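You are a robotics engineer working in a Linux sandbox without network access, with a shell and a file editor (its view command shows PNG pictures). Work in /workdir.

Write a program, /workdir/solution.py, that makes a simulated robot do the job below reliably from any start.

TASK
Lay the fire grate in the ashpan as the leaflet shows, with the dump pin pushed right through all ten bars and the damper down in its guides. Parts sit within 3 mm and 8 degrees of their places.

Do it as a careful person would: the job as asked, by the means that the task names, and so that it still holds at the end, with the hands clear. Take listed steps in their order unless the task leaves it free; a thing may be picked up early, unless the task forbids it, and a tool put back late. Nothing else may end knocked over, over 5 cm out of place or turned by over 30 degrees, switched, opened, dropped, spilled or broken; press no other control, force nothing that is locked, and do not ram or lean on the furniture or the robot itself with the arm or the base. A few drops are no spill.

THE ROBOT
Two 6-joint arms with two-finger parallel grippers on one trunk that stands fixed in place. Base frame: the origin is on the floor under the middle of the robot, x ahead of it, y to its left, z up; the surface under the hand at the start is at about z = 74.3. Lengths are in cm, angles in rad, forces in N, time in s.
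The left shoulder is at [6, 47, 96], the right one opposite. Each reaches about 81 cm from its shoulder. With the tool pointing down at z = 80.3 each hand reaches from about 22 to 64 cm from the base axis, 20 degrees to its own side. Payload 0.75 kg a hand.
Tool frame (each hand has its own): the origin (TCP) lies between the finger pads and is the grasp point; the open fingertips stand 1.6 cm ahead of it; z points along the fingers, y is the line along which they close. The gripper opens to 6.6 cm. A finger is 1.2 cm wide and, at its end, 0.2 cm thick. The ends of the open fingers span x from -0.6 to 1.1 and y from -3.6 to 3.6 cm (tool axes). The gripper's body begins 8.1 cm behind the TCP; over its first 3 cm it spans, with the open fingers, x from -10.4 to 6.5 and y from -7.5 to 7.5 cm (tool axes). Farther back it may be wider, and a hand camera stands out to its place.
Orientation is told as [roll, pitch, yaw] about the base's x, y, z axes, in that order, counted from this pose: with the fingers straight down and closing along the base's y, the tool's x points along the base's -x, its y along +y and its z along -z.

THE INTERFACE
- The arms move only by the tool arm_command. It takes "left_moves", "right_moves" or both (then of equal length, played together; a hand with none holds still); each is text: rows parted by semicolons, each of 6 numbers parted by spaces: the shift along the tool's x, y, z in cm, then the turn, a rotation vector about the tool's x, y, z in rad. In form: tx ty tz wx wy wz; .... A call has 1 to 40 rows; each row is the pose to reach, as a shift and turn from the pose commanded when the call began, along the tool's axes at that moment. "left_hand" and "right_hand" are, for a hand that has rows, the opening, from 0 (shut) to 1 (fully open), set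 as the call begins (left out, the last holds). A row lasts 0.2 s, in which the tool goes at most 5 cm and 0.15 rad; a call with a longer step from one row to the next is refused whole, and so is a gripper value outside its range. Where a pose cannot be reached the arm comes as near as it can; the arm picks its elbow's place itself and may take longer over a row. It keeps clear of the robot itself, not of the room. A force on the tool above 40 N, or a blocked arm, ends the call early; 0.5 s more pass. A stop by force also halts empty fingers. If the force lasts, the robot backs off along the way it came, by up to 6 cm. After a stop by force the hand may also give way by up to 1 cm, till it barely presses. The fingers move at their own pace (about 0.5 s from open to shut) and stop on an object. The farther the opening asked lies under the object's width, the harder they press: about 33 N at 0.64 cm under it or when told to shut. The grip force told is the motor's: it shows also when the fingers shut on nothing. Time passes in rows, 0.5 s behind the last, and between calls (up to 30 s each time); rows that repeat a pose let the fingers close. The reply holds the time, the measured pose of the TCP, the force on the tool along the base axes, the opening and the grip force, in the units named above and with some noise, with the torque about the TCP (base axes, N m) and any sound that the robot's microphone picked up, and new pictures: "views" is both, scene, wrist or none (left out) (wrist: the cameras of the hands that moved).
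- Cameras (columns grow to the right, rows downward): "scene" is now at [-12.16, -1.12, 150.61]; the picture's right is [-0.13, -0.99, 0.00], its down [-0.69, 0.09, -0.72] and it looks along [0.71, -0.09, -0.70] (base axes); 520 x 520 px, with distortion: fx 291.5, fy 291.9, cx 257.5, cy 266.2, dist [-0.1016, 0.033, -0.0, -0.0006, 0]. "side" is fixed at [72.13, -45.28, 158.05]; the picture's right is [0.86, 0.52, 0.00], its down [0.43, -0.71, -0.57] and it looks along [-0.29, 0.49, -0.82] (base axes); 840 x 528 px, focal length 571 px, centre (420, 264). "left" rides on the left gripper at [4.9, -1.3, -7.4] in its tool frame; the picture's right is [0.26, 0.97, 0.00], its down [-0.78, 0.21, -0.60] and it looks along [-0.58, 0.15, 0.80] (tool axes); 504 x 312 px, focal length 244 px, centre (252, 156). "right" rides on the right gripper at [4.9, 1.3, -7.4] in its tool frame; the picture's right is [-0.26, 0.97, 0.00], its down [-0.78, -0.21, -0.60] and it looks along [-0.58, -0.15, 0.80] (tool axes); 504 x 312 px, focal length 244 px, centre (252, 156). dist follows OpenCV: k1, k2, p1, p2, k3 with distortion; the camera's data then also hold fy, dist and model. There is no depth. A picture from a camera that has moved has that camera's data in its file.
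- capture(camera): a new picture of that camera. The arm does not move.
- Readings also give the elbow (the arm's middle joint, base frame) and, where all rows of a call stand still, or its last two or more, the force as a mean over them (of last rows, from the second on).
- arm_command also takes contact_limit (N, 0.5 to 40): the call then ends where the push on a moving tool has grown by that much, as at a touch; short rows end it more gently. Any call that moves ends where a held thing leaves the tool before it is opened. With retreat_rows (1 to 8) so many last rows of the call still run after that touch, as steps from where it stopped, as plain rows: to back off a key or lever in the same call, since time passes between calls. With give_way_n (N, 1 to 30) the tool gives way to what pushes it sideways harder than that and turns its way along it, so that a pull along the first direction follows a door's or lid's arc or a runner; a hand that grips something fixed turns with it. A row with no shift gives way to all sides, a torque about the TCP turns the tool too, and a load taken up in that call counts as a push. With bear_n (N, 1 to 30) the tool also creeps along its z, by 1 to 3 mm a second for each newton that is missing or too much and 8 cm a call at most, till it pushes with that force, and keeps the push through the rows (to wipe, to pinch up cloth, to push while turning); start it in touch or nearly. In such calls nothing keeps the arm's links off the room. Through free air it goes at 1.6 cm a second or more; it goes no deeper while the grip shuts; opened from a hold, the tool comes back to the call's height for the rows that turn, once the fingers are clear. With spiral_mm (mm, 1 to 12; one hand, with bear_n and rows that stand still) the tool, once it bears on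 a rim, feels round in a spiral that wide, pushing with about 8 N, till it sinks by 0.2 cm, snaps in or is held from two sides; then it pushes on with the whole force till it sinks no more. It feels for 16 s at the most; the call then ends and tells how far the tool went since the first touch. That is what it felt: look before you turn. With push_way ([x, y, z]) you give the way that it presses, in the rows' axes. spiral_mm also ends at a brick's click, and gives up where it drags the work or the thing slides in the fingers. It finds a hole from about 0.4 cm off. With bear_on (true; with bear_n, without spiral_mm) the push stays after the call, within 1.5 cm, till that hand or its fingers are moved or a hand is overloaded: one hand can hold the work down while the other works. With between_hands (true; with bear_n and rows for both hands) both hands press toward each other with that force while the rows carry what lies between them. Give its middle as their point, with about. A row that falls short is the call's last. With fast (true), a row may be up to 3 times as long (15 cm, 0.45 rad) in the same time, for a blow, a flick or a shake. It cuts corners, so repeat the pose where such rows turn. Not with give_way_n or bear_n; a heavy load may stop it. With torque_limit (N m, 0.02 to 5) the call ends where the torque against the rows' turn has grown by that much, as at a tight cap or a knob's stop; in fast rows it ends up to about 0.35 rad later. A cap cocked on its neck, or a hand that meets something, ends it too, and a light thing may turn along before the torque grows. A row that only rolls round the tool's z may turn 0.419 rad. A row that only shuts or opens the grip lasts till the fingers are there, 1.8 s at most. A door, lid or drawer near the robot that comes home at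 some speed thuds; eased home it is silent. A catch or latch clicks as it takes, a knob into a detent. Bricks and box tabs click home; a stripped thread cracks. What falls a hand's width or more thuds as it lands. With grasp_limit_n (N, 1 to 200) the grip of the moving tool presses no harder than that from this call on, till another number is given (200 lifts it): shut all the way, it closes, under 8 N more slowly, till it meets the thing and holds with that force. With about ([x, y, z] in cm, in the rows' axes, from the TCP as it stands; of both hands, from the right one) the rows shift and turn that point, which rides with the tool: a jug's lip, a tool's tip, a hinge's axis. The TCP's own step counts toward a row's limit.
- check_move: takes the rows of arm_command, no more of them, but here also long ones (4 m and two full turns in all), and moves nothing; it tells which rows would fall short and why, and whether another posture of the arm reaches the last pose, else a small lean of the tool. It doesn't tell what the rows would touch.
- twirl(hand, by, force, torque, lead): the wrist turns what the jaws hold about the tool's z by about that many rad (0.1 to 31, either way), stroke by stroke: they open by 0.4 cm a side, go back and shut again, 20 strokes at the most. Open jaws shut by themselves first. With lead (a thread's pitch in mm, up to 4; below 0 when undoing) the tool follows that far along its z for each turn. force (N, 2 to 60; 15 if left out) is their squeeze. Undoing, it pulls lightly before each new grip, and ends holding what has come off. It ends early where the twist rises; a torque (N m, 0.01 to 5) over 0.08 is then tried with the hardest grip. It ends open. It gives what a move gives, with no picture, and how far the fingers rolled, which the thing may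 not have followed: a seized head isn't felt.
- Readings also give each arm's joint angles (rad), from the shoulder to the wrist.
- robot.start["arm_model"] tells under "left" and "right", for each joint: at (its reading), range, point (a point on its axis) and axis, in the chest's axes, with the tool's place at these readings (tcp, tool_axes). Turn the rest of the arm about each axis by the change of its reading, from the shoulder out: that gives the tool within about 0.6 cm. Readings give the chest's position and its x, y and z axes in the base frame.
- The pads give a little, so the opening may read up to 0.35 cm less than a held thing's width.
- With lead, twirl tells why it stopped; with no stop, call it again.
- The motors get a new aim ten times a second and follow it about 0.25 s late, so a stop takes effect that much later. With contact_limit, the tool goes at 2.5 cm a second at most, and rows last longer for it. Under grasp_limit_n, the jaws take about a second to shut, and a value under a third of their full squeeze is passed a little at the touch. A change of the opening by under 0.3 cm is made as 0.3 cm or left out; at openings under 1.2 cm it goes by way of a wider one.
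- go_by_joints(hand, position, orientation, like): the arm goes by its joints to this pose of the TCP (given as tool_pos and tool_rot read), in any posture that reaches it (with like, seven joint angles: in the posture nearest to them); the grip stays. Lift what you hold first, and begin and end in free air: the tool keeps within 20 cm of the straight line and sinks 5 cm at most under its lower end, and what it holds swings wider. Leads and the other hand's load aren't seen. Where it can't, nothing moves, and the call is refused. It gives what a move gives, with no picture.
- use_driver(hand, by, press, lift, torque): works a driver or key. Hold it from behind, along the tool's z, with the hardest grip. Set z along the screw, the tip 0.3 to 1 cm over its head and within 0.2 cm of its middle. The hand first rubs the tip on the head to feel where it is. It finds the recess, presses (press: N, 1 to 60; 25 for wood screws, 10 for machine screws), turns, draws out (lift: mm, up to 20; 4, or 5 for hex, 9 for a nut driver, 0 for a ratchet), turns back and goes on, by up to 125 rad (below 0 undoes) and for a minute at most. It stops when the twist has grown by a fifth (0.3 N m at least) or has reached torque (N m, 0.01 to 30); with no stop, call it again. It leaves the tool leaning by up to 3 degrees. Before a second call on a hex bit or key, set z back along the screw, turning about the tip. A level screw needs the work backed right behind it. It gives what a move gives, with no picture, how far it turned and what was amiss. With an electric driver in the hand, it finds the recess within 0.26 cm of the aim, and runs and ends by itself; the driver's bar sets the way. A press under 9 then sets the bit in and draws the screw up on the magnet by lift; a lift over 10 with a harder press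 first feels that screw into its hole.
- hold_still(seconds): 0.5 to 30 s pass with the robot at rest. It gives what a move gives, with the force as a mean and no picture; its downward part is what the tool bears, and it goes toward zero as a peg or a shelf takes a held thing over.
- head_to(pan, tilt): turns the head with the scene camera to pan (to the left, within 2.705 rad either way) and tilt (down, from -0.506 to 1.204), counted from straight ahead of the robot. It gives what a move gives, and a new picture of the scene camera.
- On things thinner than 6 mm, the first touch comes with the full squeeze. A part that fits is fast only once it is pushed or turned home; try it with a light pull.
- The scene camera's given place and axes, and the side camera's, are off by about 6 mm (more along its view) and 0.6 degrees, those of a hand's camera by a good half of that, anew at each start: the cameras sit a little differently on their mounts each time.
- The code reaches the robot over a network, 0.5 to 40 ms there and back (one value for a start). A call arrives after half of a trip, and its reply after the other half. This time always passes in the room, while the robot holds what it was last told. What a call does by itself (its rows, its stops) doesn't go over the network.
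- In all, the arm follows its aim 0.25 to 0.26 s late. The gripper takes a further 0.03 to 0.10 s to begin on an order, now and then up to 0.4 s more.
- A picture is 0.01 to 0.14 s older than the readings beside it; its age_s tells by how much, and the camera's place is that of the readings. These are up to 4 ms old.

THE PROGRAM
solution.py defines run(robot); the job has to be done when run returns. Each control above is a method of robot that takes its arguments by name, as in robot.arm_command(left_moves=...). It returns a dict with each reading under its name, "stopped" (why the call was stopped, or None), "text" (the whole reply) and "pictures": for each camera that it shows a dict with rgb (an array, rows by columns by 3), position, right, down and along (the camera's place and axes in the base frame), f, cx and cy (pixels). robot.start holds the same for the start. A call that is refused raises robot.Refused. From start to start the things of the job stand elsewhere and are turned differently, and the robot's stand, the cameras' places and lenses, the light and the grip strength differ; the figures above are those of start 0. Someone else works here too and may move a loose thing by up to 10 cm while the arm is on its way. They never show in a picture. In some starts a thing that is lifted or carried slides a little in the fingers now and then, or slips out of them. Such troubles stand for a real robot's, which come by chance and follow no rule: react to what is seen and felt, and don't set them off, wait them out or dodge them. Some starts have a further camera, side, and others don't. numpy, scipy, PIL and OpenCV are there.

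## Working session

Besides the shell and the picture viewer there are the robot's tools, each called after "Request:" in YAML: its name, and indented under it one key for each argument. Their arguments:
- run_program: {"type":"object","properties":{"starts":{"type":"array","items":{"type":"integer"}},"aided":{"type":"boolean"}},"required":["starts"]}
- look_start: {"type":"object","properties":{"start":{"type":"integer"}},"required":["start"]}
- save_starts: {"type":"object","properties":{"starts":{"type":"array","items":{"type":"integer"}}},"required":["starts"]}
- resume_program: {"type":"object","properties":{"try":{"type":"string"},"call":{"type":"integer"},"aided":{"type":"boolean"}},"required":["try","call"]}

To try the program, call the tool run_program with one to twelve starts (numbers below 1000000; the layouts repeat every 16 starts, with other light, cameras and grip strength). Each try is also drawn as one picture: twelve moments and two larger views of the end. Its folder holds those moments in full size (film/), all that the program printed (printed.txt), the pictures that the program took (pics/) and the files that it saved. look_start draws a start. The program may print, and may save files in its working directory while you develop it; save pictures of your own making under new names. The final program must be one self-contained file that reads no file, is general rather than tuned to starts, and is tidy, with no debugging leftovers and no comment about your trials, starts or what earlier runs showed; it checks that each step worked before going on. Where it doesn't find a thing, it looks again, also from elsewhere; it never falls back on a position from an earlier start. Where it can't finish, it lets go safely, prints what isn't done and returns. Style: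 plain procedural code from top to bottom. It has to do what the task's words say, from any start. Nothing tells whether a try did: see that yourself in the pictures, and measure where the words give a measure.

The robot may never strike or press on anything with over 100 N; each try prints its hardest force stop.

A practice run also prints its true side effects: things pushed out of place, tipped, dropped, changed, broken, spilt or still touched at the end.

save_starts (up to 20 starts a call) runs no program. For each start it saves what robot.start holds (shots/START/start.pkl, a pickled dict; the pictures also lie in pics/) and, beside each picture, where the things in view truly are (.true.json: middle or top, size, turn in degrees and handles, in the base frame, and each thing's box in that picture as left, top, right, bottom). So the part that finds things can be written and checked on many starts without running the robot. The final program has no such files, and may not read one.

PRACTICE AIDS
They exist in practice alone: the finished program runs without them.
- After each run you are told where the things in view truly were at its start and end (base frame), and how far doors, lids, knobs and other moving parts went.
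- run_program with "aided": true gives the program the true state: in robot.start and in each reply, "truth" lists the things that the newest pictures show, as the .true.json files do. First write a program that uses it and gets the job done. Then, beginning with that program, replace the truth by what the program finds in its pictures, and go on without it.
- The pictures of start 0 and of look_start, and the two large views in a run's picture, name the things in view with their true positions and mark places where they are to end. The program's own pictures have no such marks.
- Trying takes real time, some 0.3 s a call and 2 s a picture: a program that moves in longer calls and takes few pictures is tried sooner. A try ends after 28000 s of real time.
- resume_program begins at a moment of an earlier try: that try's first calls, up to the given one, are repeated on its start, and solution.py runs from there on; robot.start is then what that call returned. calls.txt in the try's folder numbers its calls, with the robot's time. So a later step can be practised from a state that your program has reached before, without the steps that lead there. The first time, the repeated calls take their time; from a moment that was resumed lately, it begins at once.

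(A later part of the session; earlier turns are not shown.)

```bash
cd /workdir; cat src/g_grips.py src/h_skills.py
```

```text
# ---------------------------------------------------------------- grips and plans


def grips_across(closing, heading, points, leans, width, spare, cost, short=0.0):
    """Grips that close along one axis of a part, the fingertips at one of the points.

    The fingers come along heading, turned about the closing axis by one of the leans (degrees).
    Each point is its place and what that adds to the cost. Spare is the opening beyond the width,
    and short how far from the point the tips may come to rest on what the part lies on.
    """
    grips = []
    for (point, extra), lean, way in product(points, np.radians(leans), BOTH):
        along = turn(closing * lean) @ heading
        axes = np.c_[np.cross(closing * way, along), closing * way, along]
        grips.append(Record(tool=pose(point, axes) @ pose(-TIP), width=width, opening=width + spare,
                            cost=cost + extra + 0.6 * lean ** 2, short=short, failed=[]))
    return grips


def spots(axis, offsets, rest):
    return [(axis * offset + rest, 0.12 * offset ** 2) for offset in offsets]


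LEANS = (-52, -45, -38, -30, -20, -10, 0, 10, 20, 30, 38, 45, 52)


def bar_grips():
    offsets = (-4.8, -4, -3, -2, -1, 0, 1, 2, 3, 4, 4.8)
    grips = grips_across(Y, -Z, spots(X, offsets, 0.25 * Z), LEANS, 0.8, 1.5, 0)
    grips += grips_across(Y, Z, spots(X, (-4, -2.5, 0, 2.5, 4), -0.1 * Z), LEANS[::2], 0.75, 1.5, 2)
    for side in BOTH:
        for depth, leans in ((0.4, (-10, 0, 10)), (0.2, (-38, -24, 24, 38))):
            grips += grips_across(Z, side * Y, spots(X, offsets[1::2], depth * side * Y), leans,
                                  2.4, 1.0, 2.8 - 2 * depth, 0.4)
    return grips


def bearer_grips():
    teeth = np.array([-2, -1, 0, 1, 2]) * NOTCH_PITCH
    grips = grips_across(X, -Z, spots(Y, teeth, -0.5 * Z), LEANS, 0.6, 1.6, 0)
    grips += grips_across(X, Z, spots(Y, teeth[::2], -0.6 * Z), LEANS[::2], 0.6, 1.6, 2)
    for height, leans in ((0.9, LEANS[3:-3]), (1.05, LEANS[:3] + LEANS[-3:])):
        grips += grips_across(Y, -Z, spots(Y, teeth, height * Z), leans, 2 * NOTCH_PITCH + 0.7, 0.65, 2)
    for side in BOTH:
        for depth, leans in ((0.35, (-10, 0, 10)), (0.15, (-38, -24, 24, 38))):
            grips += grips_across(Z, side * X, spots(Y, teeth, depth * side * X), leans,
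                                  3.8, 1.0, 2.8 - 2 * depth, 0.4)
    return grips


def pin_grips():
    grips = []
    for roll in np.arange(24) * np.pi / 12:
        closing, heading = turn(Y * roll) @ X, turn(Y * roll) @ -Z
        grips += grips_across(closing, heading, [(0.45 * heading - 10 * Y, 0)],
                              (10, 20, 30, 40), 1.6, 1.4, 0, 0.15)
        grips += grips_across(closing, heading, [(0.3 * heading - 3.5 * Y, 0)],
                              (-40, -20, 0, 20), 0.48, 1.5, 2, 0.15)
    return grips


def damper_grips():
    grips = grips_across(X, -Z, spots(Y, (-3, -1.8, 1.8, 3), 1.1 * Z), LEANS, 0.3, 1.7, 0.5)
    grips += grips_across(X, Z, spots(Y, (-2, 2), -1.0 * Z), LEANS[::2], 0.3, 1.7, 2)
    for roll in np.arange(24) * np.pi / 12:
        closing, heading = turn(X * roll) @ Y, turn(X * roll) @ -Z
        grips += grips_across(closing, heading, [(0.6 * Z - 1.4 * X + 0.7 * heading, 0)],
                              (0, -15, -30, -45, -58), 1.4, 1.5, 0)
        grips += grips_across(closing, X, [(0.6 * Z - 0.9 * X, 0)], (0,), 1.4, 1.5, 1)[:1]
    for side in BOTH:
        offsets = (-4, -2, 0, 2, 4)
        grips += grips_across(Z, side * X, spots(Y, offsets, 0.55 * side * X), LEANS[::2], 4.4, 1.2, 2)
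        for tilt in (-0.14, 0.14):
            closing, heading = turn(Y * tilt) @ Z, turn(Y * tilt) @ X * side
            grips += grips_across(closing, heading, spots(Y, offsets, 0.55 * heading), (-10, 0, 10),
                                  4.4, 0.9, 4.5, 0.5)
    return grips


def possible(kind, grips):
    """The grips in which the open hand is clear of the part itself."""
    return [grip for grip in grips if gap(
        finger_bodies(grip.tool, grip.opening) + [(HANDS[side], grip.tool) for side in BOTH],
        [(SHAPES[kind], np.eye(4))], 0.1) >= 0.1]


GRIPS = {kind: possible(kind, grips) for kind, grips in dict(
    bar=bar_grips(), bearer=bearer_grips(), pin=pin_grips(), damper=damper_grips()).items()}

# The seats in the pan's frame, and where each kind of part hovers before it goes in.
SEATS = dict(bearer=[pose((x, 0, 4.07)) for x in (4, -4)],
             bar=[pose((0, side * (k + 0.5) * NOTCH_PITCH, 5.77)) for side in BOTH for k in range(5)],
             pin=[pose((0, 0.2, 5.78))], damper=[pose((-6.97, 0, 2.7))])
HOVER = dict(bearer=5.0 * Z, bar=3.0 * Z, pin=-21.5 * Y, damper=4.6 * Z - 0.8 * X)
STANDOFF = 3.0  # how far back from a grip the fingers wait and look
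RELEASE_SPARE = 0.55
HAND_OVER_COST = 4


def backed(tool, distance):
    return tool @ pose(-Z * distance)


def releases(kind):
    """The poses, in a seat's frame, in which a part may be let go, each with its cost."""
    if kind == "pin":
        return [(turned(Y * roll), 0) for roll in np.arange(24) * np.pi / 12]
    if kind == "damper":
        return [(pose(Z * 0.1), 0), (pose(Z * 2.4), 0.5)]
    heights = (0.15,) if kind == "bearer" else (0.25, 0.55)
    rolls = (0,) if kind == "bearer" else (0, -0.13, 0.13)
    return [(pose(Z * height, turn(X * roll) @ turn(Z * yaw)), height + 15 * abs(roll))
            for height, roll, yaw in product(heights, rolls, (0, np.pi))]


def crowding(arm, tools, opening, around):
    """A cost for the lack of room round the hand at these poses: inf where it would touch."""
    fingers = gap([body for tool in tools for body in finger_bodies(tool, opening)], around, 0.35)
    if fingers < 0.04:
        return np.inf
    hand = gap([(HANDS[arm.side], tool) for tool in tools], around, 1.5)
    return np.inf if hand < 0.4 else 5 * (0.35 - fingers) + 1.5 * (1.5 - hand)


def reach_cost(arm, tools):
    """The strain at the worst of the poses; inf if the wrist would have to flip between them."""
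    joints = np.array([joints_for(arm, tool) for tool in tools])
    if np.abs(np.diff(joints, axis=0)).max() > 1.5:
        return np.inf
    return max(strain(arm, tool) for tool in tools)


def pick_choices(job, thing):
    """The hands and grips that reach the part, with their costs. A held part has just its own."""
    if thing.on in job.arms:
        grip = Record(**{**vars(thing.on.grip), "tool": inverse(in_hand(thing))})
        return [Record(arm=thing.on, grip=grip, cost=0, roll=thing.on.joints[5], crowding=0)]
    choices, place = [], place_of(job, thing)
    for arm, grip in product(job.arms, GRIPS[thing.kind]):
        tool = place @ grip.tool
        if tool[2, 2] < -0.45:
            cost = reach_cost(arm, [tool, backed(tool, STANDOFF), raised(tool, 4)]) + grip.cost
            roll = joints_for(arm, tool)[5]
            cost += 0.15 * abs(roll) + 2 * grip.failed.count(thing.name)
            choices.append(Record(arm=arm, grip=grip, cost=cost, roll=roll, crowding=None))
    return [choice for choice in choices if choice.cost < np.inf]


def pick_crowding(job, thing, pick):
    """The cost of the lack of room for a pick. Where there is little, the hand opens less."""
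    if pick.crowding is None:
        grip, tool = pick.grip, place_of(job, thing) @ pick.grip.tool
        tools = [backed(tool, back) for back in (grip.short, 1, 2, STANDOFF)]
        pick.crowding, pick.opening = min(
            (crowding(pick.arm, tools, opening, obstacles(job, thing)) + extra, opening)
            for opening, extra in ((grip.opening, 0), (min(grip.opening, grip.width + 0.8), 1)))
    return pick.crowding


def way_in(job, kind, seat, release, grip):
    """The tool's poses from the hover to where it lets go."""
    frame = place_of(job, job.pan) @ seat
    hover = pose(HOVER[kind], release[:3, :3])
    return [frame @ nudged(hover, between(hover, release) * share) @ grip.tool for share in (0, 0.5, 1)]


def put_choices(job, kind, seat, arm, grip):
    """The releases that the arm can reach with this grip, with their costs."""
    choices = []
    for release, cost in releases(kind):
        if (release @ grip.tool)[2, 2] < -0.5:
            tools = way_in(job, kind, seat, release, grip)
            cost += reach_cost(arm, tools + [backed(tools[-1], STANDOFF)]) + 0.3 * (1 + tools[-1][2, 2])
            choices.append(Record(arm=arm, grip=grip, release=release, cost=cost,
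                                  roll=joints_for(arm, tools[-1])[5]))
    return [choice for choice in choices if choice.cost < np.inf]


def put_crowding(job, thing, seat, put):
    tools = way_in(job, thing.kind, seat, put.release, put.grip)
    return crowding(put.arm, tools + [backed(tools[-1], 1)], put.grip.width + RELEASE_SPARE,
                    obstacles(job, thing))


def meeting_cost(job, thing, plan):
    """Choose the pose in the air at which the part passes from one hand to the other."""
    giver, taker, given, taken = plan.pick.arm, plan.put.arm, plan.pick.grip, plan.put.grip
    coming = [body for back in (0, 1.5, STANDOFF, 2 * STANDOFF)
              for body in hand_bodies(taker, backed(taken.tool, back), taken.opening)]
    apart = gap(hand_bodies(giver, given.tool, given.opening), coming, 2)
    if apart < 0.8:
        return np.inf
    up = -unit(given.tool[:3, 2] + taken.tool[:3, 2])
    left = unit(given.tool[:3, 2] - taken.tool[:3, 2]) * giver.side
    best = np.inf
    for yaw, pitch, roll in product((0, -0.5, 0.5), (-0.25, -0.6, 0.15), (0, -0.25, 0.25)):
        axes = turn(Z * yaw) @ turn(Y * pitch) @ turn(X * roll) @ np.array([np.cross(left, up), left, up])
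        lowest = (thing.shape.dots @ axes[2]).min()
        place = pose((-4, -0.7 * job.board[1, 3], max(12, 9.5 - lowest)), axes)
        cost = 0.3 * (abs(yaw) + abs(roll)) + sum(
            reach_cost(arm, [backed(place @ grip.tool, back) for back in (0, 2 * STANDOFF)])
            + 4 * max(0, (place @ grip.tool)[2, 2] + 0.5) for arm, grip in ((giver, given), (taker, taken)))
        if cost < best:
            best, plan.meeting = cost, place
    return best + 1.5 * (2 - apart)


def cheapest(choices, extra_cost):
    """The choice whose cost and extra cost are least together. The extra is slow to reckon."""
    best, feasible = None, 0
    for choice in sorted(choices, key=lambda c: c.cost):
        if choice.cost >= (best.cost if best else np.inf) or feasible >= 40:
            break
        choice.cost += extra_cost(choice)
        feasible += choice.cost < np.inf
        if choice.cost < (best.cost if best else np.inf):
            best = choice
    return best


def plan_for(job, thing, seat):
    """The best way to bring the part to the seat, by one hand or from hand to hand, or None."""
    def crowded(plan):
        cost = pick_crowding(job, thing, plan.pick)
        return cost + put_crowding(job, thing, seat, plan.put) if cost < np.inf else cost

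    picks = pick_choices(job, thing)
    direct = cheapest([Record(pick=pick, put=put, cost=pick.cost + put.cost + 0.3 * abs(pick.roll - put.roll))
                       for pick in picks
                       for put in put_choices(job, thing.kind, seat, pick.arm, pick.grip)], crowded)
    if direct and direct.cost < HAND_OVER_COST + 3:
        return direct
    picks = [pick for pick in picks if pick_crowding(job, thing, pick) < np.inf]
    puts = [cheapest(put_choices(job, thing.kind, seat, arm, grip),
                     lambda put: put_crowding(job, thing, seat, put))
            for arm, grip in product(job.arms, GRIPS[thing.kind])
            if any(pick.arm is not arm for pick in picks)]
    pairs = [Record(pick=pick, put=put,
                    cost=pick.cost + pick.crowding + put.cost + put.grip.cost + HAND_OVER_COST)
             for pick in picks for put in puts if put and put.arm is not pick.arm
             and -0.65 < pick.grip.tool[:3, 2] @ put.grip.tool[:3, 2] < 0.55]
    handed = cheapest(pairs, lambda plan: meeting_cost(job, thing, plan))
    return min(filter(None, (direct, handed)), key=lambda plan: plan.cost, default=None)


# ---------------------------------------------------------------- handling

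ON_THE_BOARD = spread((0.3, 0.3, 0.05), (0.01, 0.01, 0.03))
SLIPPED = spread((0.6, 0.03, 0.6), (0.08, 0.25, 0.03))


def spot(job, eyes, thing, doubt):
    """Look for a part near where it should be, once more with this much more doubt if need be.
    False, and the part counts as lost, if the pictures show that it isn't there."""
    views, errors, covariance = [snap(job, arm) for arm in eyes], job.errors.copy(), job.covariance
    for extra, needed in ((0 * doubt, SEEN), (doubt, SEEN + 0.1)):
        job.errors[:], job.covariance = errors, covariance.copy()
        loosen(job, thing, extra)
        absorb(job, views)
        if thing.shown < 20 or thing.share >= needed:
            return True
    thing.lost = True
    return False


def gripping(arm):
    return max(arm.grip.width - 0.45, 0.08) < arm.opening < arm.grip.width + 0.3


def holding(job, eyes, thing):
    """Whether the part is still in its hand, and the arm free. Measures its place there anew."""
    return gripping(thing.on) and not thing.on.halted and spot(job, eyes, thing, SLIPPED)


def grasp(job, thing, arm, grip, opening):
    """Close the hand on a part that lies or is held out. If that fails, the hand backs off."""
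    def goal(back):
        return backed(place_of(job, thing) @ grip.tool, back)

    def fail():
        set_opening(job, arm, opening)
        glide(job, arm, backed(tool_pose(arm), STANDOFF))
        grip.failed.append(thing.name)
        return False

    offered = thing.on in job.arms
    backs = [2 * STANDOFF] * offered + [STANDOFF, 1.4, 0]
    if not travel(job, arm, goal(backs[0]), opening):
        grip.failed.append(thing.name)
        return False
    for back in backs[1:]:
        if not spot(job, [arm], thing, SLIPPED if offered else ON_THE_BOARD):
            return fail()
        glide(job, arm, goal(back))
        settle(job, arm, goal(back) @ pose(TIP), pose(TIP),
               (0.12 + 0.1 * back, 0.12, 0.12 + 0.2 * back + grip.short, 0.03, 0.05, 0.02))
    if arm.halted:
        return fail()
    set_opening(job, arm, 0)
    arm.grip = grip
    if not gripping(arm):
        thing.lost = True
        return fail()
    pinched = pose(apply(grip.tool, TIP))
    ideal, found = inverse(grip.tool) @ pinched, inverse(tool_pose(arm)) @ place_of(job, thing) @ pinched
    held = nudged(ideal, between(ideal, found) * (1, 0, 1, 0, 1, 0)) @ inverse(pinched)
    set_place(job, thing, tool_pose(arm) @ held, arm, spread((0.12, 0.03, 0.12), (0.02, 0.04, 0.01)))
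    return True


def lift(job, thing):
    arm, place = thing.on, place_of(job, thing)
    height = next((height for height in (4, 6, 8)
                   if gap([(thing.shape, raised(place, height))], obstacles(job), 1.2) >= 1.2), 10)
    glide(job, arm, raised(tool_pose(arm), height), 0.6)
    loosen(job, thing, CARRIED)
    return holding(job, [arm], thing)


def carry(job, thing, goal):
    return travel(job, thing.on, goal @ inverse(in_hand(thing)))


def steer(job, thing, goal, tolerance=None, point=(0, 0, 0)):
    """Bring the held part straight to the goal, and a point of it within the tolerances, if any."""
    arm, held = thing.on, in_hand(thing)
    if glide(job, arm, goal @ inverse(held)) and tolerance is not None:
        settle(job, arm, goal @ pose(point), held @ pose(point), tolerance)


def let_go(job, thing, place, on):
    """Open the hand a little and back it off. The part is then expected at this place."""
    arm = thing.on
    set_opening(job, arm, max(arm.opening + 0.2 + RELEASE_SPARE, 1.3))
    set_place(job, thing, place, on, spread(0.12, 0.02))
    glide(job, arm, backed(tool_pose(arm), STANDOFF), 0.6)


def hand_over(job, thing, plan):
    giver, taker, grip = plan.pick.arm, plan.put.arm, plan.put.grip
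    park(job, taker)
    if not (carry(job, thing, plan.meeting) and holding(job, [giver], thing)
            and grasp(job, thing, taker, grip, grip.opening)):
        return False
    set_opening(job, giver, giver.grip.opening)
    glide(job, giver, backed(tool_pose(giver), 2 * STANDOFF), 0.6)
    loosen(job, thing, CARRIED)
    return holding(job, [giver, taker], thing)


def set_down(job, thing):
    """Lay a held part on a free patch of the board. There it has to be found anew."""
    def crowded(choice):
        room = gap([(thing.shape, raised(choice.place, 0.7))], around, 0.9)
        tools = [backed(choice.place @ tool, back) for back in (0, STANDOFF)]
        return np.inf if room < 0.2 else 4 * (0.9 - room) + crowding(arm, tools, arm.opening + 1, around)

    arm, tool, around = thing.on, inverse(in_hand(thing)), obstacles(job)
    axes = place_of(job, thing)[:3, :3]
    length = axes[:, thing.shape.half.argmax()]
    level = Rotation.align_vectors(unit(length * (1, 1, 0)), length)[0].as_matrix() @ axes
    heading = np.arctan2(length[1], length[0])
    choices = []
    for x, y, yaw, up, lean in product((-12.5, -9.5, 0, 9.5), range(-20, 21, 5), range(4), (0.2, 0.6), (level, axes)):
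        place = pose((x, y, up - (thing.shape.dots @ lean[2]).min()), turn(Z * (yaw * np.pi / 2 - heading)) @ lean)
        if (np.abs(apply(place, thing.shape.dots)[:, :2]) < (15, 26)).all():
            cost = reach_cost(arm, [place @ tool, raised(place @ tool, 5)]) + 3 * up + 3 * (lean is axes)
            choices.append(Record(place=place, cost=cost + 0.1 * np.linalg.norm(place[:2, 3])))
    best = cheapest(choices, crowded)
    if best is None or not carry(job, thing, raised(best.place, 4)):
        return False
    steer(job, thing, best.place)
    let_go(job, thing, place_of(job, thing), None)
    thing.lost = True
    return True


def post_watcher(job, arm, target, wish, tools):
    """Bring the free hand's camera to watch the other at work. Gives the cameras to use."""
    watcher = other(job, arm)
    around = obstacles(job) + [body for tool in [*tools, tool_pose(arm)]
                               for body in laden_bodies(job, arm, joints_for(arm, tool))]
    for distance in (27, 32, 38):
        post = vantage(job, watcher, apply(place_of(job, job.pan), target), wish, distance, around, 3.5)
        if post is not None:
            there = np.abs(miss(watcher, post)).max() < 0.5 and watcher.opening > 6
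            if there or travel(job, watcher, post, FULL_OPENING):
                return [watcher, arm]
    park(job, watcher)
    return [arm]


# Where a part hovers over its seat, where it is aimed, within what tolerances, and how far from
# the front the other hand watches.
STATIONS = dict(
    bearer=(5.0 * Z, 3.3 * Z, (0.07, 0.15, 0.2, 0.025, 0.04, 0.01), 0.55),
    bar=(3.2 * Z, 1.9 * Z, (0.15, 0.1, 0.2, 0.04, 0.025, 0.02), 0.1),
    damper=(4.8 * Z - X, 4.5 * Z - 0.35 * X, (0.15, 0.1, 0.2, 0.015, 0.03, 0.008), 0.35))


def lower_in(job, thing, seat, release):
    """Set a held bearer, bar or damper down into its seat. The damper feels its way down the
    pan's front wall, which leads it behind the lips of the guides."""
    def goal(shift):
        return place_of(job, job.pan) @ seat @ pose(shift, release[:3, :3])

    def height():
        return between(goal(release[:3, 3]), place_of(job, thing))[2]

    arm, (hover, aim, tolerance, ahead) = thing.on, STATIONS[thing.kind]
    tools = [goal(shift) @ inverse(in_hand(thing)) for shift in (hover + 3 * Z, 0 * Z)]
    if not carry(job, thing, goal(hover)):
        return False
    eyes = post_watcher(job, arm, (seat[0, 3], 0, 5.5), (ahead, -0.8 * arm.side, -0.6), tools)
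    for _ in range(3):
        for _ in range(3):
            if not holding(job, eyes, thing):
                return False
            if np.all(np.abs(between(place_of(job, thing), goal(aim))) < 1.5 * np.array(tolerance)):
                break
            steer(job, thing, goal(aim), tolerance)
        trail = arm.trail
        if thing.kind == "damper":
            steer(job, thing, goal(4.3 * Z + 0.15 * X) @ turned(-0.04 * Y))
            steer(job, thing, goal(2.9 * Z + 0.1 * X) @ turned(-0.03 * Y))
            if not holding(job, eyes, thing):
                return False
        steer(job, thing, goal(release[:3, 3]))
        for limit in (1.5, 1.0, 0.6):
            if 0.15 < height() < limit:
                steer(job, thing, goal(release[:3, 3]))
        if not holding(job, eyes, thing):
            return False
        if height() < 0.5:
            let_go(job, thing, place_of(job, job.pan) @ seat @ turned(Z * turn_of(release[:3, :3])[2]), job.pan)
            return spot(job, eyes, thing, spread(0.5, 0.1))
        arm.trail = trail
        glide(job, arm, raised(tool_pose(arm), hover[2] - height() - release[2, 3]))
        loosen(job, thing, CARRIED)
    return False


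PIN_POINT = 10.9 * Y
PIN_ENTRY = -9.0 * Y  # the first hole, from the pin's seat


def threaded(job, thing, seat):
    """Whether the pin's point has entered the hole in the pan's wall."""
    here = inverse(place_of(job, job.pan) @ seat) @ place_of(job, thing)
    hole = apply(inverse(here), PIN_ENTRY)
    return thing.kind == "pin" and here[1, 1] > 0.9 and np.hypot(*hole[::2]) < 0.6 and hole[1] < 10.9


def push_pin(job, thing, seat, release):
    """Push the held pin through the pan's walls and the bars, up to its knob. Where it catches,
    it is drawn back a little and tried with its point led another way."""
    def goal(short, wiggle=0 * Y):
        return (place_of(job, job.pan) @ seat @ pose(PIN_ENTRY, turn(wiggle))
                @ pose(-PIN_ENTRY - Y * short, release[:3, :3]))

    def lack():
        return between(place_of(job, thing), goal(0))[:3] @ goal(0)[:3, 1]

    def watched():
        if not threaded(job, thing, seat):
            return holding(job, eyes, thing)
        absorb(job, [snap(job, eye) for eye in eyes])
        return gripping(arm) and not arm.halted

    arm, begun = thing.on, threaded(job, thing, seat)
    if begun:
        axes = goal(0)[:3, :3].T @ place_of(job, thing)[:3, :3]
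        release = release @ turned(Y * np.arctan2(axes[0, 2], axes[2, 2]))
    elif not carry(job, thing, goal(22)):
        return False
    eyes = post_watcher(job, arm, (0, -13, 6), (0.3, -0.6, -0.7),
                        [goal(short) @ inverse(in_hand(thing)) for short in (22, 10, 0)])
    for short in () if begun else (21.3, 20.6, 20.6):
        if not holding(job, eyes, thing):
            return False
        steer(job, thing, goal(short), (0.08, 0.2, 0.08, 0.012, 1, 0.012), PIN_POINT)
    stalls, wiggle = 0, 0 * Y
    while watched() and lack() > 0.08 and stalls < 8:
        before, trail = lack(), arm.trail
        steer(job, thing, goal(max(before - 2.2, -0.25), wiggle))
        if lack() < 0.15:
            break
        if before - lack() < 0.5 * min(before, 2.2):
            stalls, arm.trail = stalls + 1, trail
            wiggle = 0.02 * (X * np.cos(2.4 * stalls) + Z * np.sin(2.4 * stalls))
            steer(job, thing, goal(lack() + 0.8, wiggle))
    if not threaded(job, thing, seat):
        return False
    let_go(job, thing, place_of(job, thing), job.pan)
    loosen(job, thing, spread(0.4 * Y, 0))
    return spot(job, eyes, thing, spread(Y, 0.02))
```

```bash
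cd /workdir; cat devtail.py build.sh resume.py ed.py sv.py lib.py
```

```text
# ---- development wrapper
import pickle, time, traceback, inspect, base64, zlib
np.set_printoptions(precision=3, suppress=True, linewidth=220)
RESUME = None
_D = Record(log=[], trace=[], snaps={}, job=None, truth=[], kit=None, n=-1, views=[], moves=[], t0=time.process_time(), last=None, limit=900)
def _freeze(job):
    def ref(o): return None if o is None else o.name
    skip = ('errors', 'shape', 'on', 'holds')
    return dict(errors=job.errors.copy(), covariance=job.covariance.astype(np.float32),
                rest={k: v for k, v in vars(job).items() if k in ('board', 'clutter')}, drift=job.board_drift[:48, :48].astype(np.float32) if hasattr(job, 'board_drift') else None,
                arms=[pickle.loads(pickle.dumps({k: v for k, v in vars(a).items() if k not in skip})) for a in job.arms],
                things=[dict(pickle.loads(pickle.dumps({k: v for k, v in vars(t).items() if k not in skip})), on=ref(t.on)) for t in job.things])
def _thaw(state, robot=None):
    job = Record(robot=robot, dice=np.random.default_rng(0), errors=state['errors'].copy(), covariance=state['covariance'].astype(float) + 1e-10 * np.eye(len(state['errors'])), **state['rest'])
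    job.arms = [Record(**a) for a in pickle.loads(pickle.dumps(state['arms']))]; job.things = [Record(**t) for t in pickle.loads(pickle.dumps(state['things']))]
    named = {o.name: o for o in job.arms + job.things}
    for o in job.arms + job.things: o.errors = job.errors[o.slot]
    for t in job.things: t.shape, t.on = SHAPES[t.kind], named.get(t.on)
    job.pan = job.things[0]; job.board_drift = 0 * job.covariance
    if state.get('drift') is not None: job.board_drift[:48, :48] = state['drift']
    for a in job.arms: vars(a).setdefault('halted', False)
    for t in job.things: vars(t).setdefault('credit', 0); vars(t).setdefault('failures', 0); vars(t).setdefault('missing', False)
    return job
def _stack():
    f = inspect.currentframe(); out = []
    while f:
        n = f.f_code.co_name
        if f.f_globals is globals() and n[0] not in '_<' and n not in ('run', 'send', 'snap', 'look', 'follow', 'call'): out.append(n)
        f = f.f_back
    return '/'.join(out[::-1][-3:])
def _say(*a): _D.trace.append(' '.join(map(str, (_D.n,) + a)))
def _tru(t, p):
    if _D.kit is None or not _D.truth: return ''
    name = {'bar': 'fire bar', 'bearer': 'notched bearer', 'pin': 'dump pin', 'damper': 'damper', 'pan': 'ashpan'}[t.kind]
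    c = apply(p, t.shape.middle if t.kind in ('pan', 'damper') else np.zeros(3))
    C = [np.array(x['centre']) - _D.kit - c for x in _D.truth if x['name'] == name]
    return 'truth-est %s' % min(C, key=np.linalg.norm).round(2) if C else ''
def _wrap(robot):
    def method(name):
        def call(**kw):
            _D.n += 1
            if _D.n > _D.limit: raise SystemExit
            try:
                r = getattr(robot, name)(**kw)
            except robot.Refused as e:
                _D.log.append(dict(name=name, kw=kw, refused=str(e))); _say('REFUSED', name, str(e)); raise
            small = dict(r); small['pictures'] = {c: dict(p, rgb=cv2.imencode('.png', p['rgb'])[1]) for c, p in r.get('pictures', {}).items()}
            _D.log.append(dict(name=name, kw=kw, r=small)); _D.last = r
            if r.get('truth'): _D.truth = r['truth']
            if r.get('stopped') or r.get('sound'): _say('EVENT', name, r.get('stopped'), r.get('sound'))
            return r
        return call
    B = [x for x in robot.start.get('truth', []) if x['name'] == 'grate kit board']
    if B: _D.kit = np.r_[B[0]['centre'][:2], 75.5]
    return Record(start=robot.start, Refused=robot.Refused, **{n: method(n) for n in ('arm_command', 'capture', 'head_to', 'go_by_joints', 'hold_still', 'check_move')})
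def _patch():
    G = globals(); _nj, _fo, _so, _sn, _ab = new_job, follow, set_opening, snap, absorb
    def _new_job(robot): _D.job = _nj(robot); return _D.job
    def _follow(job, arm, path, *a, **k):
        j0, c0 = arm.joints, arm.command
        ok = _fo(job, arm, path, *a, **k); r = _D.last
        if not len(path): return ok
        _D.moves.append(dict(arm=arm.name, j0=j0, c0=c0, j1=arm.joints, c1=arm.command, path=np.array(path), ok=ok, load=getattr(load_of(job, arm), 'kind', None), where=_stack()))
        _say(arm.name[0], _stack(), len(path), 'tip', apply(tool_pose(arm), TIP).round(2), 'miss', miss(arm, tool_pose(arm, path[-1]))[:3].round(2), ((path[-1] - arm.joints) * 1e3).round().astype(int), 'o', arm.opening, 't', r['t'], '' if ok else ('STOP', [v for k, v in r.items() if 'reach' in k]))
        return ok
    def _set_opening(job, arm, o, *a, **k):
        ok = _so(job, arm, o, *a, **k)
        _say(arm.name[0], _stack(), 'open', round(o, 2), '->', arm.opening, 'force', _D.last[arm.name + '_finger_force'])
        return ok
    def _snap(job, arm, *a):
        v = _sn(job, arm, *a); v.n = _D.n; return v
    def _absorb(job, views):
        state = _freeze(job); B = [tool_pose(v.arm) for v in views]; P = [place_of(job, t) for t in job.things]; H = {t.name: in_hand(t) for t in job.things if t.on in job.arms}
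        res = _ab(job, views); first = len(_D.views)
        for view in views:
            _D.views.append(dict(n=view.n, at=_D.n, arm=view.arm.name, state=state, group=list(range(first, first + len(views))), pixels=view.marks.pixels.astype(np.float32), met=view.met))
        _say(''.join(v.arm.name[0] for v in views), _stack(), 'LOOK', views[0].n, '#%d' % first, '' if all(v.taken for v in views) else 'NOT TAKEN', *[miss(v.arm, b)[:3].round(2) * -1 for v, b in zip(views, B)],
             ' '.join('%s%s:%d/%d' % ('!' if t.share < SEEN else '', t.name.split()[1], t.share * 100, t.shown) for t in job.things if t.shown >= 20))
        for t, old in zip(job.things, P):
            p = place_of(job, t)
            if t.name in H: _say('      held', t.name, 'at', between(np.eye(4), p), 'change', between(H[t.name], in_hand(t)), _tru(t, p))
            elif not t.lost and np.linalg.norm(between(old, p) * (1, 1, 1, 6, 6, 6)) > 0.08 and t.shown >= 20: _say('      moved', t.name, 'to', between(np.eye(4), p), _tru(t, p))
        return res
    G.update(new_job=_new_job, follow=_follow, set_opening=_set_opening, snap=_snap, absorb=_absorb)
def mark(job, *text):
    _D.snaps[_D.n] = _freeze(job); _say('MARK', *text, 'cpu', round(time.process_time() - _D.t0))
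_run = run
def run(robot):
    _patch()
    try:
        if RESUME:
            _D.n, state, _D.kit = pickle.loads(zlib.decompress(base64.b64decode(RESUME))); _D.log = [None] * (_D.n + 1)
            kit = _D.kit; w = _wrap(robot); _D.kit = kit; _D.job = _thaw(state, w); _D.last = robot.start; resumed(_D.job)
        else:
            _run(_wrap(robot))
    except (Exception, SystemExit):
        print(traceback.format_exc())
    if _D.job: mark(_D.job, 'end')
    open('trace.txt', 'w').write('\n'.join(_D.trace) + '\n')
    pickle.dump(dict(start=robot.start, log=_D.log, views=_D.views, snaps=_D.snaps, kit=_D.kit, moves=_D.moves), open('log.pkl', 'wb'))
#!/bin/sh
cd /workdir; cat src/*.py > solution.py
[ "$1" = final ] || cat devtail.py >> solution.py
python -c "import ast;ast.parse(open('solution.py').read())"
# dev: resume.py RUN CALL file-with-def-resumed : builds solution.py that goes on from that mark
import sys,pickle,zlib,base64,os
os.system('./build.sh')
D=pickle.load(open(f'runs/{sys.argv[1]}/log.pkl','rb')); n=int(sys.argv[2])
blob=base64.b64encode(zlib.compress(pickle.dumps((n,D['snaps'][n],D['kit'])))).decode()
s=open('solution.py').read().replace('RESUME = None','RESUME = "%s"'%blob)+'\n'+open(sys.argv[3]).read()
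open('solution.py','w').write(s)
def sub(p,a,b,n=1):
    p='/workdir/src/'+p; s=open(p).read(); assert s.count(a)>=1,(p,a); open(p,'w').write(s.replace(a,b) if n==0 else s.replace(a,b,n))
def tail(p,a,b):
    p='/workdir/src/'+p; s=open(p).read(); open(p,'w').write(s[:s.index(a)]+b)
def span(p,a,z,b):
    p='/workdir/src/'+p; s=open(p).read(); i=s.index(a); j=s.index(z,i); open(p,'w').write(s[:i]+b+s[j:])
# dev: sv.py RUN scale cols ids... : overlays of looks (#ids of the trace; cN = raw picture of call N)
import sys,pickle,cv2,numpy as np
D=pickle.load(open(f'runs/{sys.argv[1]}/log.pkl','rb')); scale=float(sys.argv[2]); cols=int(sys.argv[3]); ims=[]
for i in sys.argv[4:]:
    V=dict(n=int(i[1:]),pixels=None) if i[0]=='c' else D['views'][int(i)]
    p=list(D['log'][V['n']]['r']['pictures'].values())[0]
    im=cv2.resize(cv2.imdecode(p['rgb'],1)[...,::-1],None,fx=scale,fy=scale,interpolation=cv2.INTER_CUBIC)
    if V['pixels'] is not None:
        for q,m in zip(V['pixels'],V['met']): cv2.circle(im,tuple(int(round(v)) for v in ((q+0.5)*scale-0.5)*4),4,(0,255,0) if m else (0,0,255),-1,cv2.LINE_AA,2)
    im=np.ascontiguousarray(im[::-1,::-1]); cv2.putText(im,i,(5,16),0,0.5,(0,255,255),1); ims.append(im)
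while len(ims)%cols: ims.append(ims[0]*0)
cv2.imwrite('tmp/m.png',np.vstack([np.hstack(ims[i:i+cols]) for i in range(0,len(ims),cols)]))
# dev: load the sources as one namespace
import glob,pickle,sys,time
_src=''.join(open(f).read() for f in sorted(glob.glob('/workdir/src/*.py')))
open('/workdir/tmp/all.py','w').write(_src)
exec(compile(_src,'/workdir/tmp/all.py','exec'))
np.set_printoptions(precision=3,suppress=True,linewidth=200)
BOARD={0:(46,0),1:(46,0),2:(46,-5),3:(51,-5),4:(56,5),5:(46,0),6:(46,-5),7:(46,5),8:(46,-5),9:(46,0),10:(46,-5),11:(51,-5),12:(46,5),13:(46,0),14:(46,0),15:(46,5)}
def overlay(view,scale=2):
    im=cv2.resize(view.rgb[...,::-1],None,fx=scale,fy=scale,interpolation=cv2.INTER_CUBIC)
    if hasattr(view,'marks'):
        for p,m in zip(view.marks.pixels,view.met):
            cv2.circle(im,tuple(int(round(v)) for v in ((p+0.5)*scale-0.5)*4),5,(0,255,0) if m else (0,0,255),-1,cv2.LINE_AA,2)
    return np.ascontiguousarray(im[::-1,::-1])
def sheet(ims,path,cols=2):
    ims=list(ims)
    while len(ims)%cols: ims.append(ims[0]*0)
    cv2.imwrite(path,np.vstack([np.hstack(ims[i:i+cols]) for i in range(0,len(ims),cols)]))
_t=open('/workdir/devtail.py').read(); exec(_t[_t.index('def _freeze'):_t.index('def _stack')])
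_C={}
def load(run):
    if run not in _C: _C.clear(); _C[run]=pickle.load(open(f'/workdir/runs/{run}/log.pkl','rb'))
    return _C[run]
def picture(run,n):
    p=list(load(run)['log'][n]['r']['pictures'].values())[0]; return dict(p,rgb=cv2.imdecode(p['rgb'],1))
def restore(run,i):
    V=load(run)['views'][i]; job=_thaw(V['state']); arm=[a for a in job.arms if a.name==V['arm']][0]
    view=view_of(picture(run,V['n'])); view.arm,view.joints,view.opening,view.taken=arm,arm.joints,arm.opening,False
    return job,view
def at_mark(run,n): return _thaw(load(run)['snaps'][n])
def scores(job): return ' '.join('%s%s:%d/%d'%('!' if t.share<SEEN else '',t.name.split()[1],t.share*100,t.shown) for t in job.things if t.shown>=20)
def restore_all(run,ids):
    job=_thaw(load(run)['views'][ids[0]]['state']); views=[]
    for i in ids:
        V=load(run)['views'][i]; arm=[a for a in job.arms if a.name==V['arm']][0]
        view=view_of(picture(run,V['n'])); view.arm,view.joints,view.opening,view.taken=arm,arm.joints,arm.opening,False; views.append(view)
    return job,views
def truth_off(run,n,t,p):
    D=load(run); T=D['log'][n]['r'].get('truth',[])+D['log'][n-1]['r'].get('truth',[])
    name={'bar':'fire bar','bearer':'notched bearer','pin':'dump pin','damper':'damper','pan':'ashpan'}[t.kind]
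    c=apply(p,t.shape.middle if t.kind in('pan','damper') else np.zeros(3))
    C=[np.array(x['centre'])-D['kit']-c for x in T if x['name']==name]
    return min(C,key=np.linalg.norm).round(2) if C and D['kit'] is not None else None
```

```bash
cd /workdir; cat runs/019_start2/printed.txt | head -80; grep -n "MARK" runs/019_start2/trace.txt | tail -20; cat tmp/r1.py
```

```text
right 0:0.90/798 1:0.93/302 2:0.75/117 3:0.93/254 4:0.93/264 5:0.90/227 6:0.87/259 7:0.98/151 8:1.00/20 9:1.00/17 10:0.95/19 11:1.00/31 12:0.60/30 13:0.89/91 14:0.06/208
left 0:0.84/936 1:0.78/117 2:0.87/347 3:0.86/14 4:1.00/12 5:0.96/24 6:1.00/50 7:0.64/55 8:0.85/266 9:0.86/270 10:0.80/292 11:0.86/184 12:0.93/111 13:0.92/197 14:0.00/0
search damper 14 True [-18.979 -14.434   0.792   0.453  -2.185   1.346] [(276, 647, 0.09), (275, 647, 0.09), (211, 647, 0.44), (211, 647, 0.44)]
bearer 1 True 1.2 rr [-0.03 -0.01  0.03]
bearer 2 True 3.1 ll [-0.03  0.04  0.  ]
bar 3 True 1.4 rr [-0.03  0.02  0.02]
bar 4 True 1.8 rr [-0.03 -0.01 -0.03]
bar 5 True 1.6 rr [-0.03  0.03  0.  ]
bar 6 True 1.5 rr [ 0.01 -0.02 -0.03]
bar 7 True 2.0 rr [0.03 0.01 0.03]
bar 8 True 5.6 ll [-0.03 -0.02  0.01]
bar 9 True 3.3 ll [-0.06  0.02 -0.01]
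bar 10 True 3.2 ll [ 0.01 -0.03  0.02]
bar 11 False 2.3 ll 
search bar 11 True [-0.126 21.46   1.157 -0.011  0.002  0.004] [(215, 672, -0.06), (214, 672, -0.06), (214, 672, -0.06), (214, 672, -0.06)]
bar 12 True 2.3 ll [-0.01  0.01  0.01]
bar 11 True 2.4 ll [-0.02  0.    0.01]
pin 13 False 0.5 rr [ 0.24 -0.2  -0.01]
pin 13 False 0.4 rr [ 0.09 -0.51  0.24]
pin 13 False 0.4 rr [-0.07 -0.97  0.26]
pin 13 False 0.4 rr [ 0.11 -1.05  0.28]
pin 13 False 0.4 rr [ 0.06 -0.49  0.23]
pin 13 False 0.4 rr [-0.14 -0.79  0.26]
pin 13 False 0.4 rr [-0.05 -0.97  0.26]
pin 13 False 0.4 rr [-0.06 -1.01  0.29]
Traceback (most recent call last):
  File "solution.py", line 2120, in run
    _run(_wrap(robot))
    ~~~~^^^^^^^^^^^^^^
  File "solution.py", line 2004, in run
    assemble(job)
    ~~~~~~~~^^^^^
  File "solution.py", line 1993, in assemble
    ok = lay(job, thing, seat, plan)
  File "solution.py", line 1962, in lay
    return put_in(job, thing, seat, plan.put.release) and seat_of(job, thing) is not None
           ~~~~~~^^^^^^^^^^^^^^^^^^^^^^^^^^^^^^^^^^^^
  File "solution.py", line 1806, in push_pin
    steer(job, thing, goal(max(before - 2.2, -0.25), wiggle))
    ~~~~~^^^^^^^^^^^^^^^^^^^^^^^^^^^^^^^^^^^^^^^^^^^^^^^^^^^^
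  File "solution.py", line 1648, in steer
    if glide(job, arm, goal @ inverse(held)) and tolerance is not None:
       ~~~~~^^^^^^^^^^^^^^^^^^^^^^^^^^^^^^^^
  File "solution.py", line 415, in glide
    return follow(job, arm, path, opening)
  File "solution.py", line 2086, in _follow
    ok = _fo(job, arm, path, *a, **k); r = _D.last
  File "solution.py", line 391, in follow
    stop = send(job, arm, commands + commands[-1:] * 2, opening)
  File "solution.py", line 363, in send
    reply = job.robot.arm_command(**order)
  File "solution.py", line 2067, in call
    if _D.n > _D.limit: raise SystemExit
                        ^^^^^^^^^^^^^^^^
SystemExit

407:369 MARK bar 11 lifted cpu 140
420:382 MARK stock cpu 143
432:393 MARK pin 13 lifted cpu 146
483:444 MARK stock cpu 162
493:453 MARK pin 13 lifted cpu 164
545:504 MARK stock cpu 180
552:510 MARK pin 13 lifted cpu 182
606:564 MARK stock cpu 195
613:570 MARK pin 13 lifted cpu 197
664:621 MARK stock cpu 210
671:627 MARK pin 13 lifted cpu 212
722:678 MARK stock cpu 224
731:686 MARK pin 13 lifted cpu 225
782:737 MARK stock cpu 238
790:744 MARK pin 13 lifted cpu 240
841:795 MARK stock cpu 250
848:801 MARK pin 13 lifted cpu 252
899:852 MARK stock cpu 267
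906:858 MARK pin 13 lifted cpu 269
949:901 MARK end cpu 282
def resumed(job):
    assemble(job)
    wind_up(job)
```

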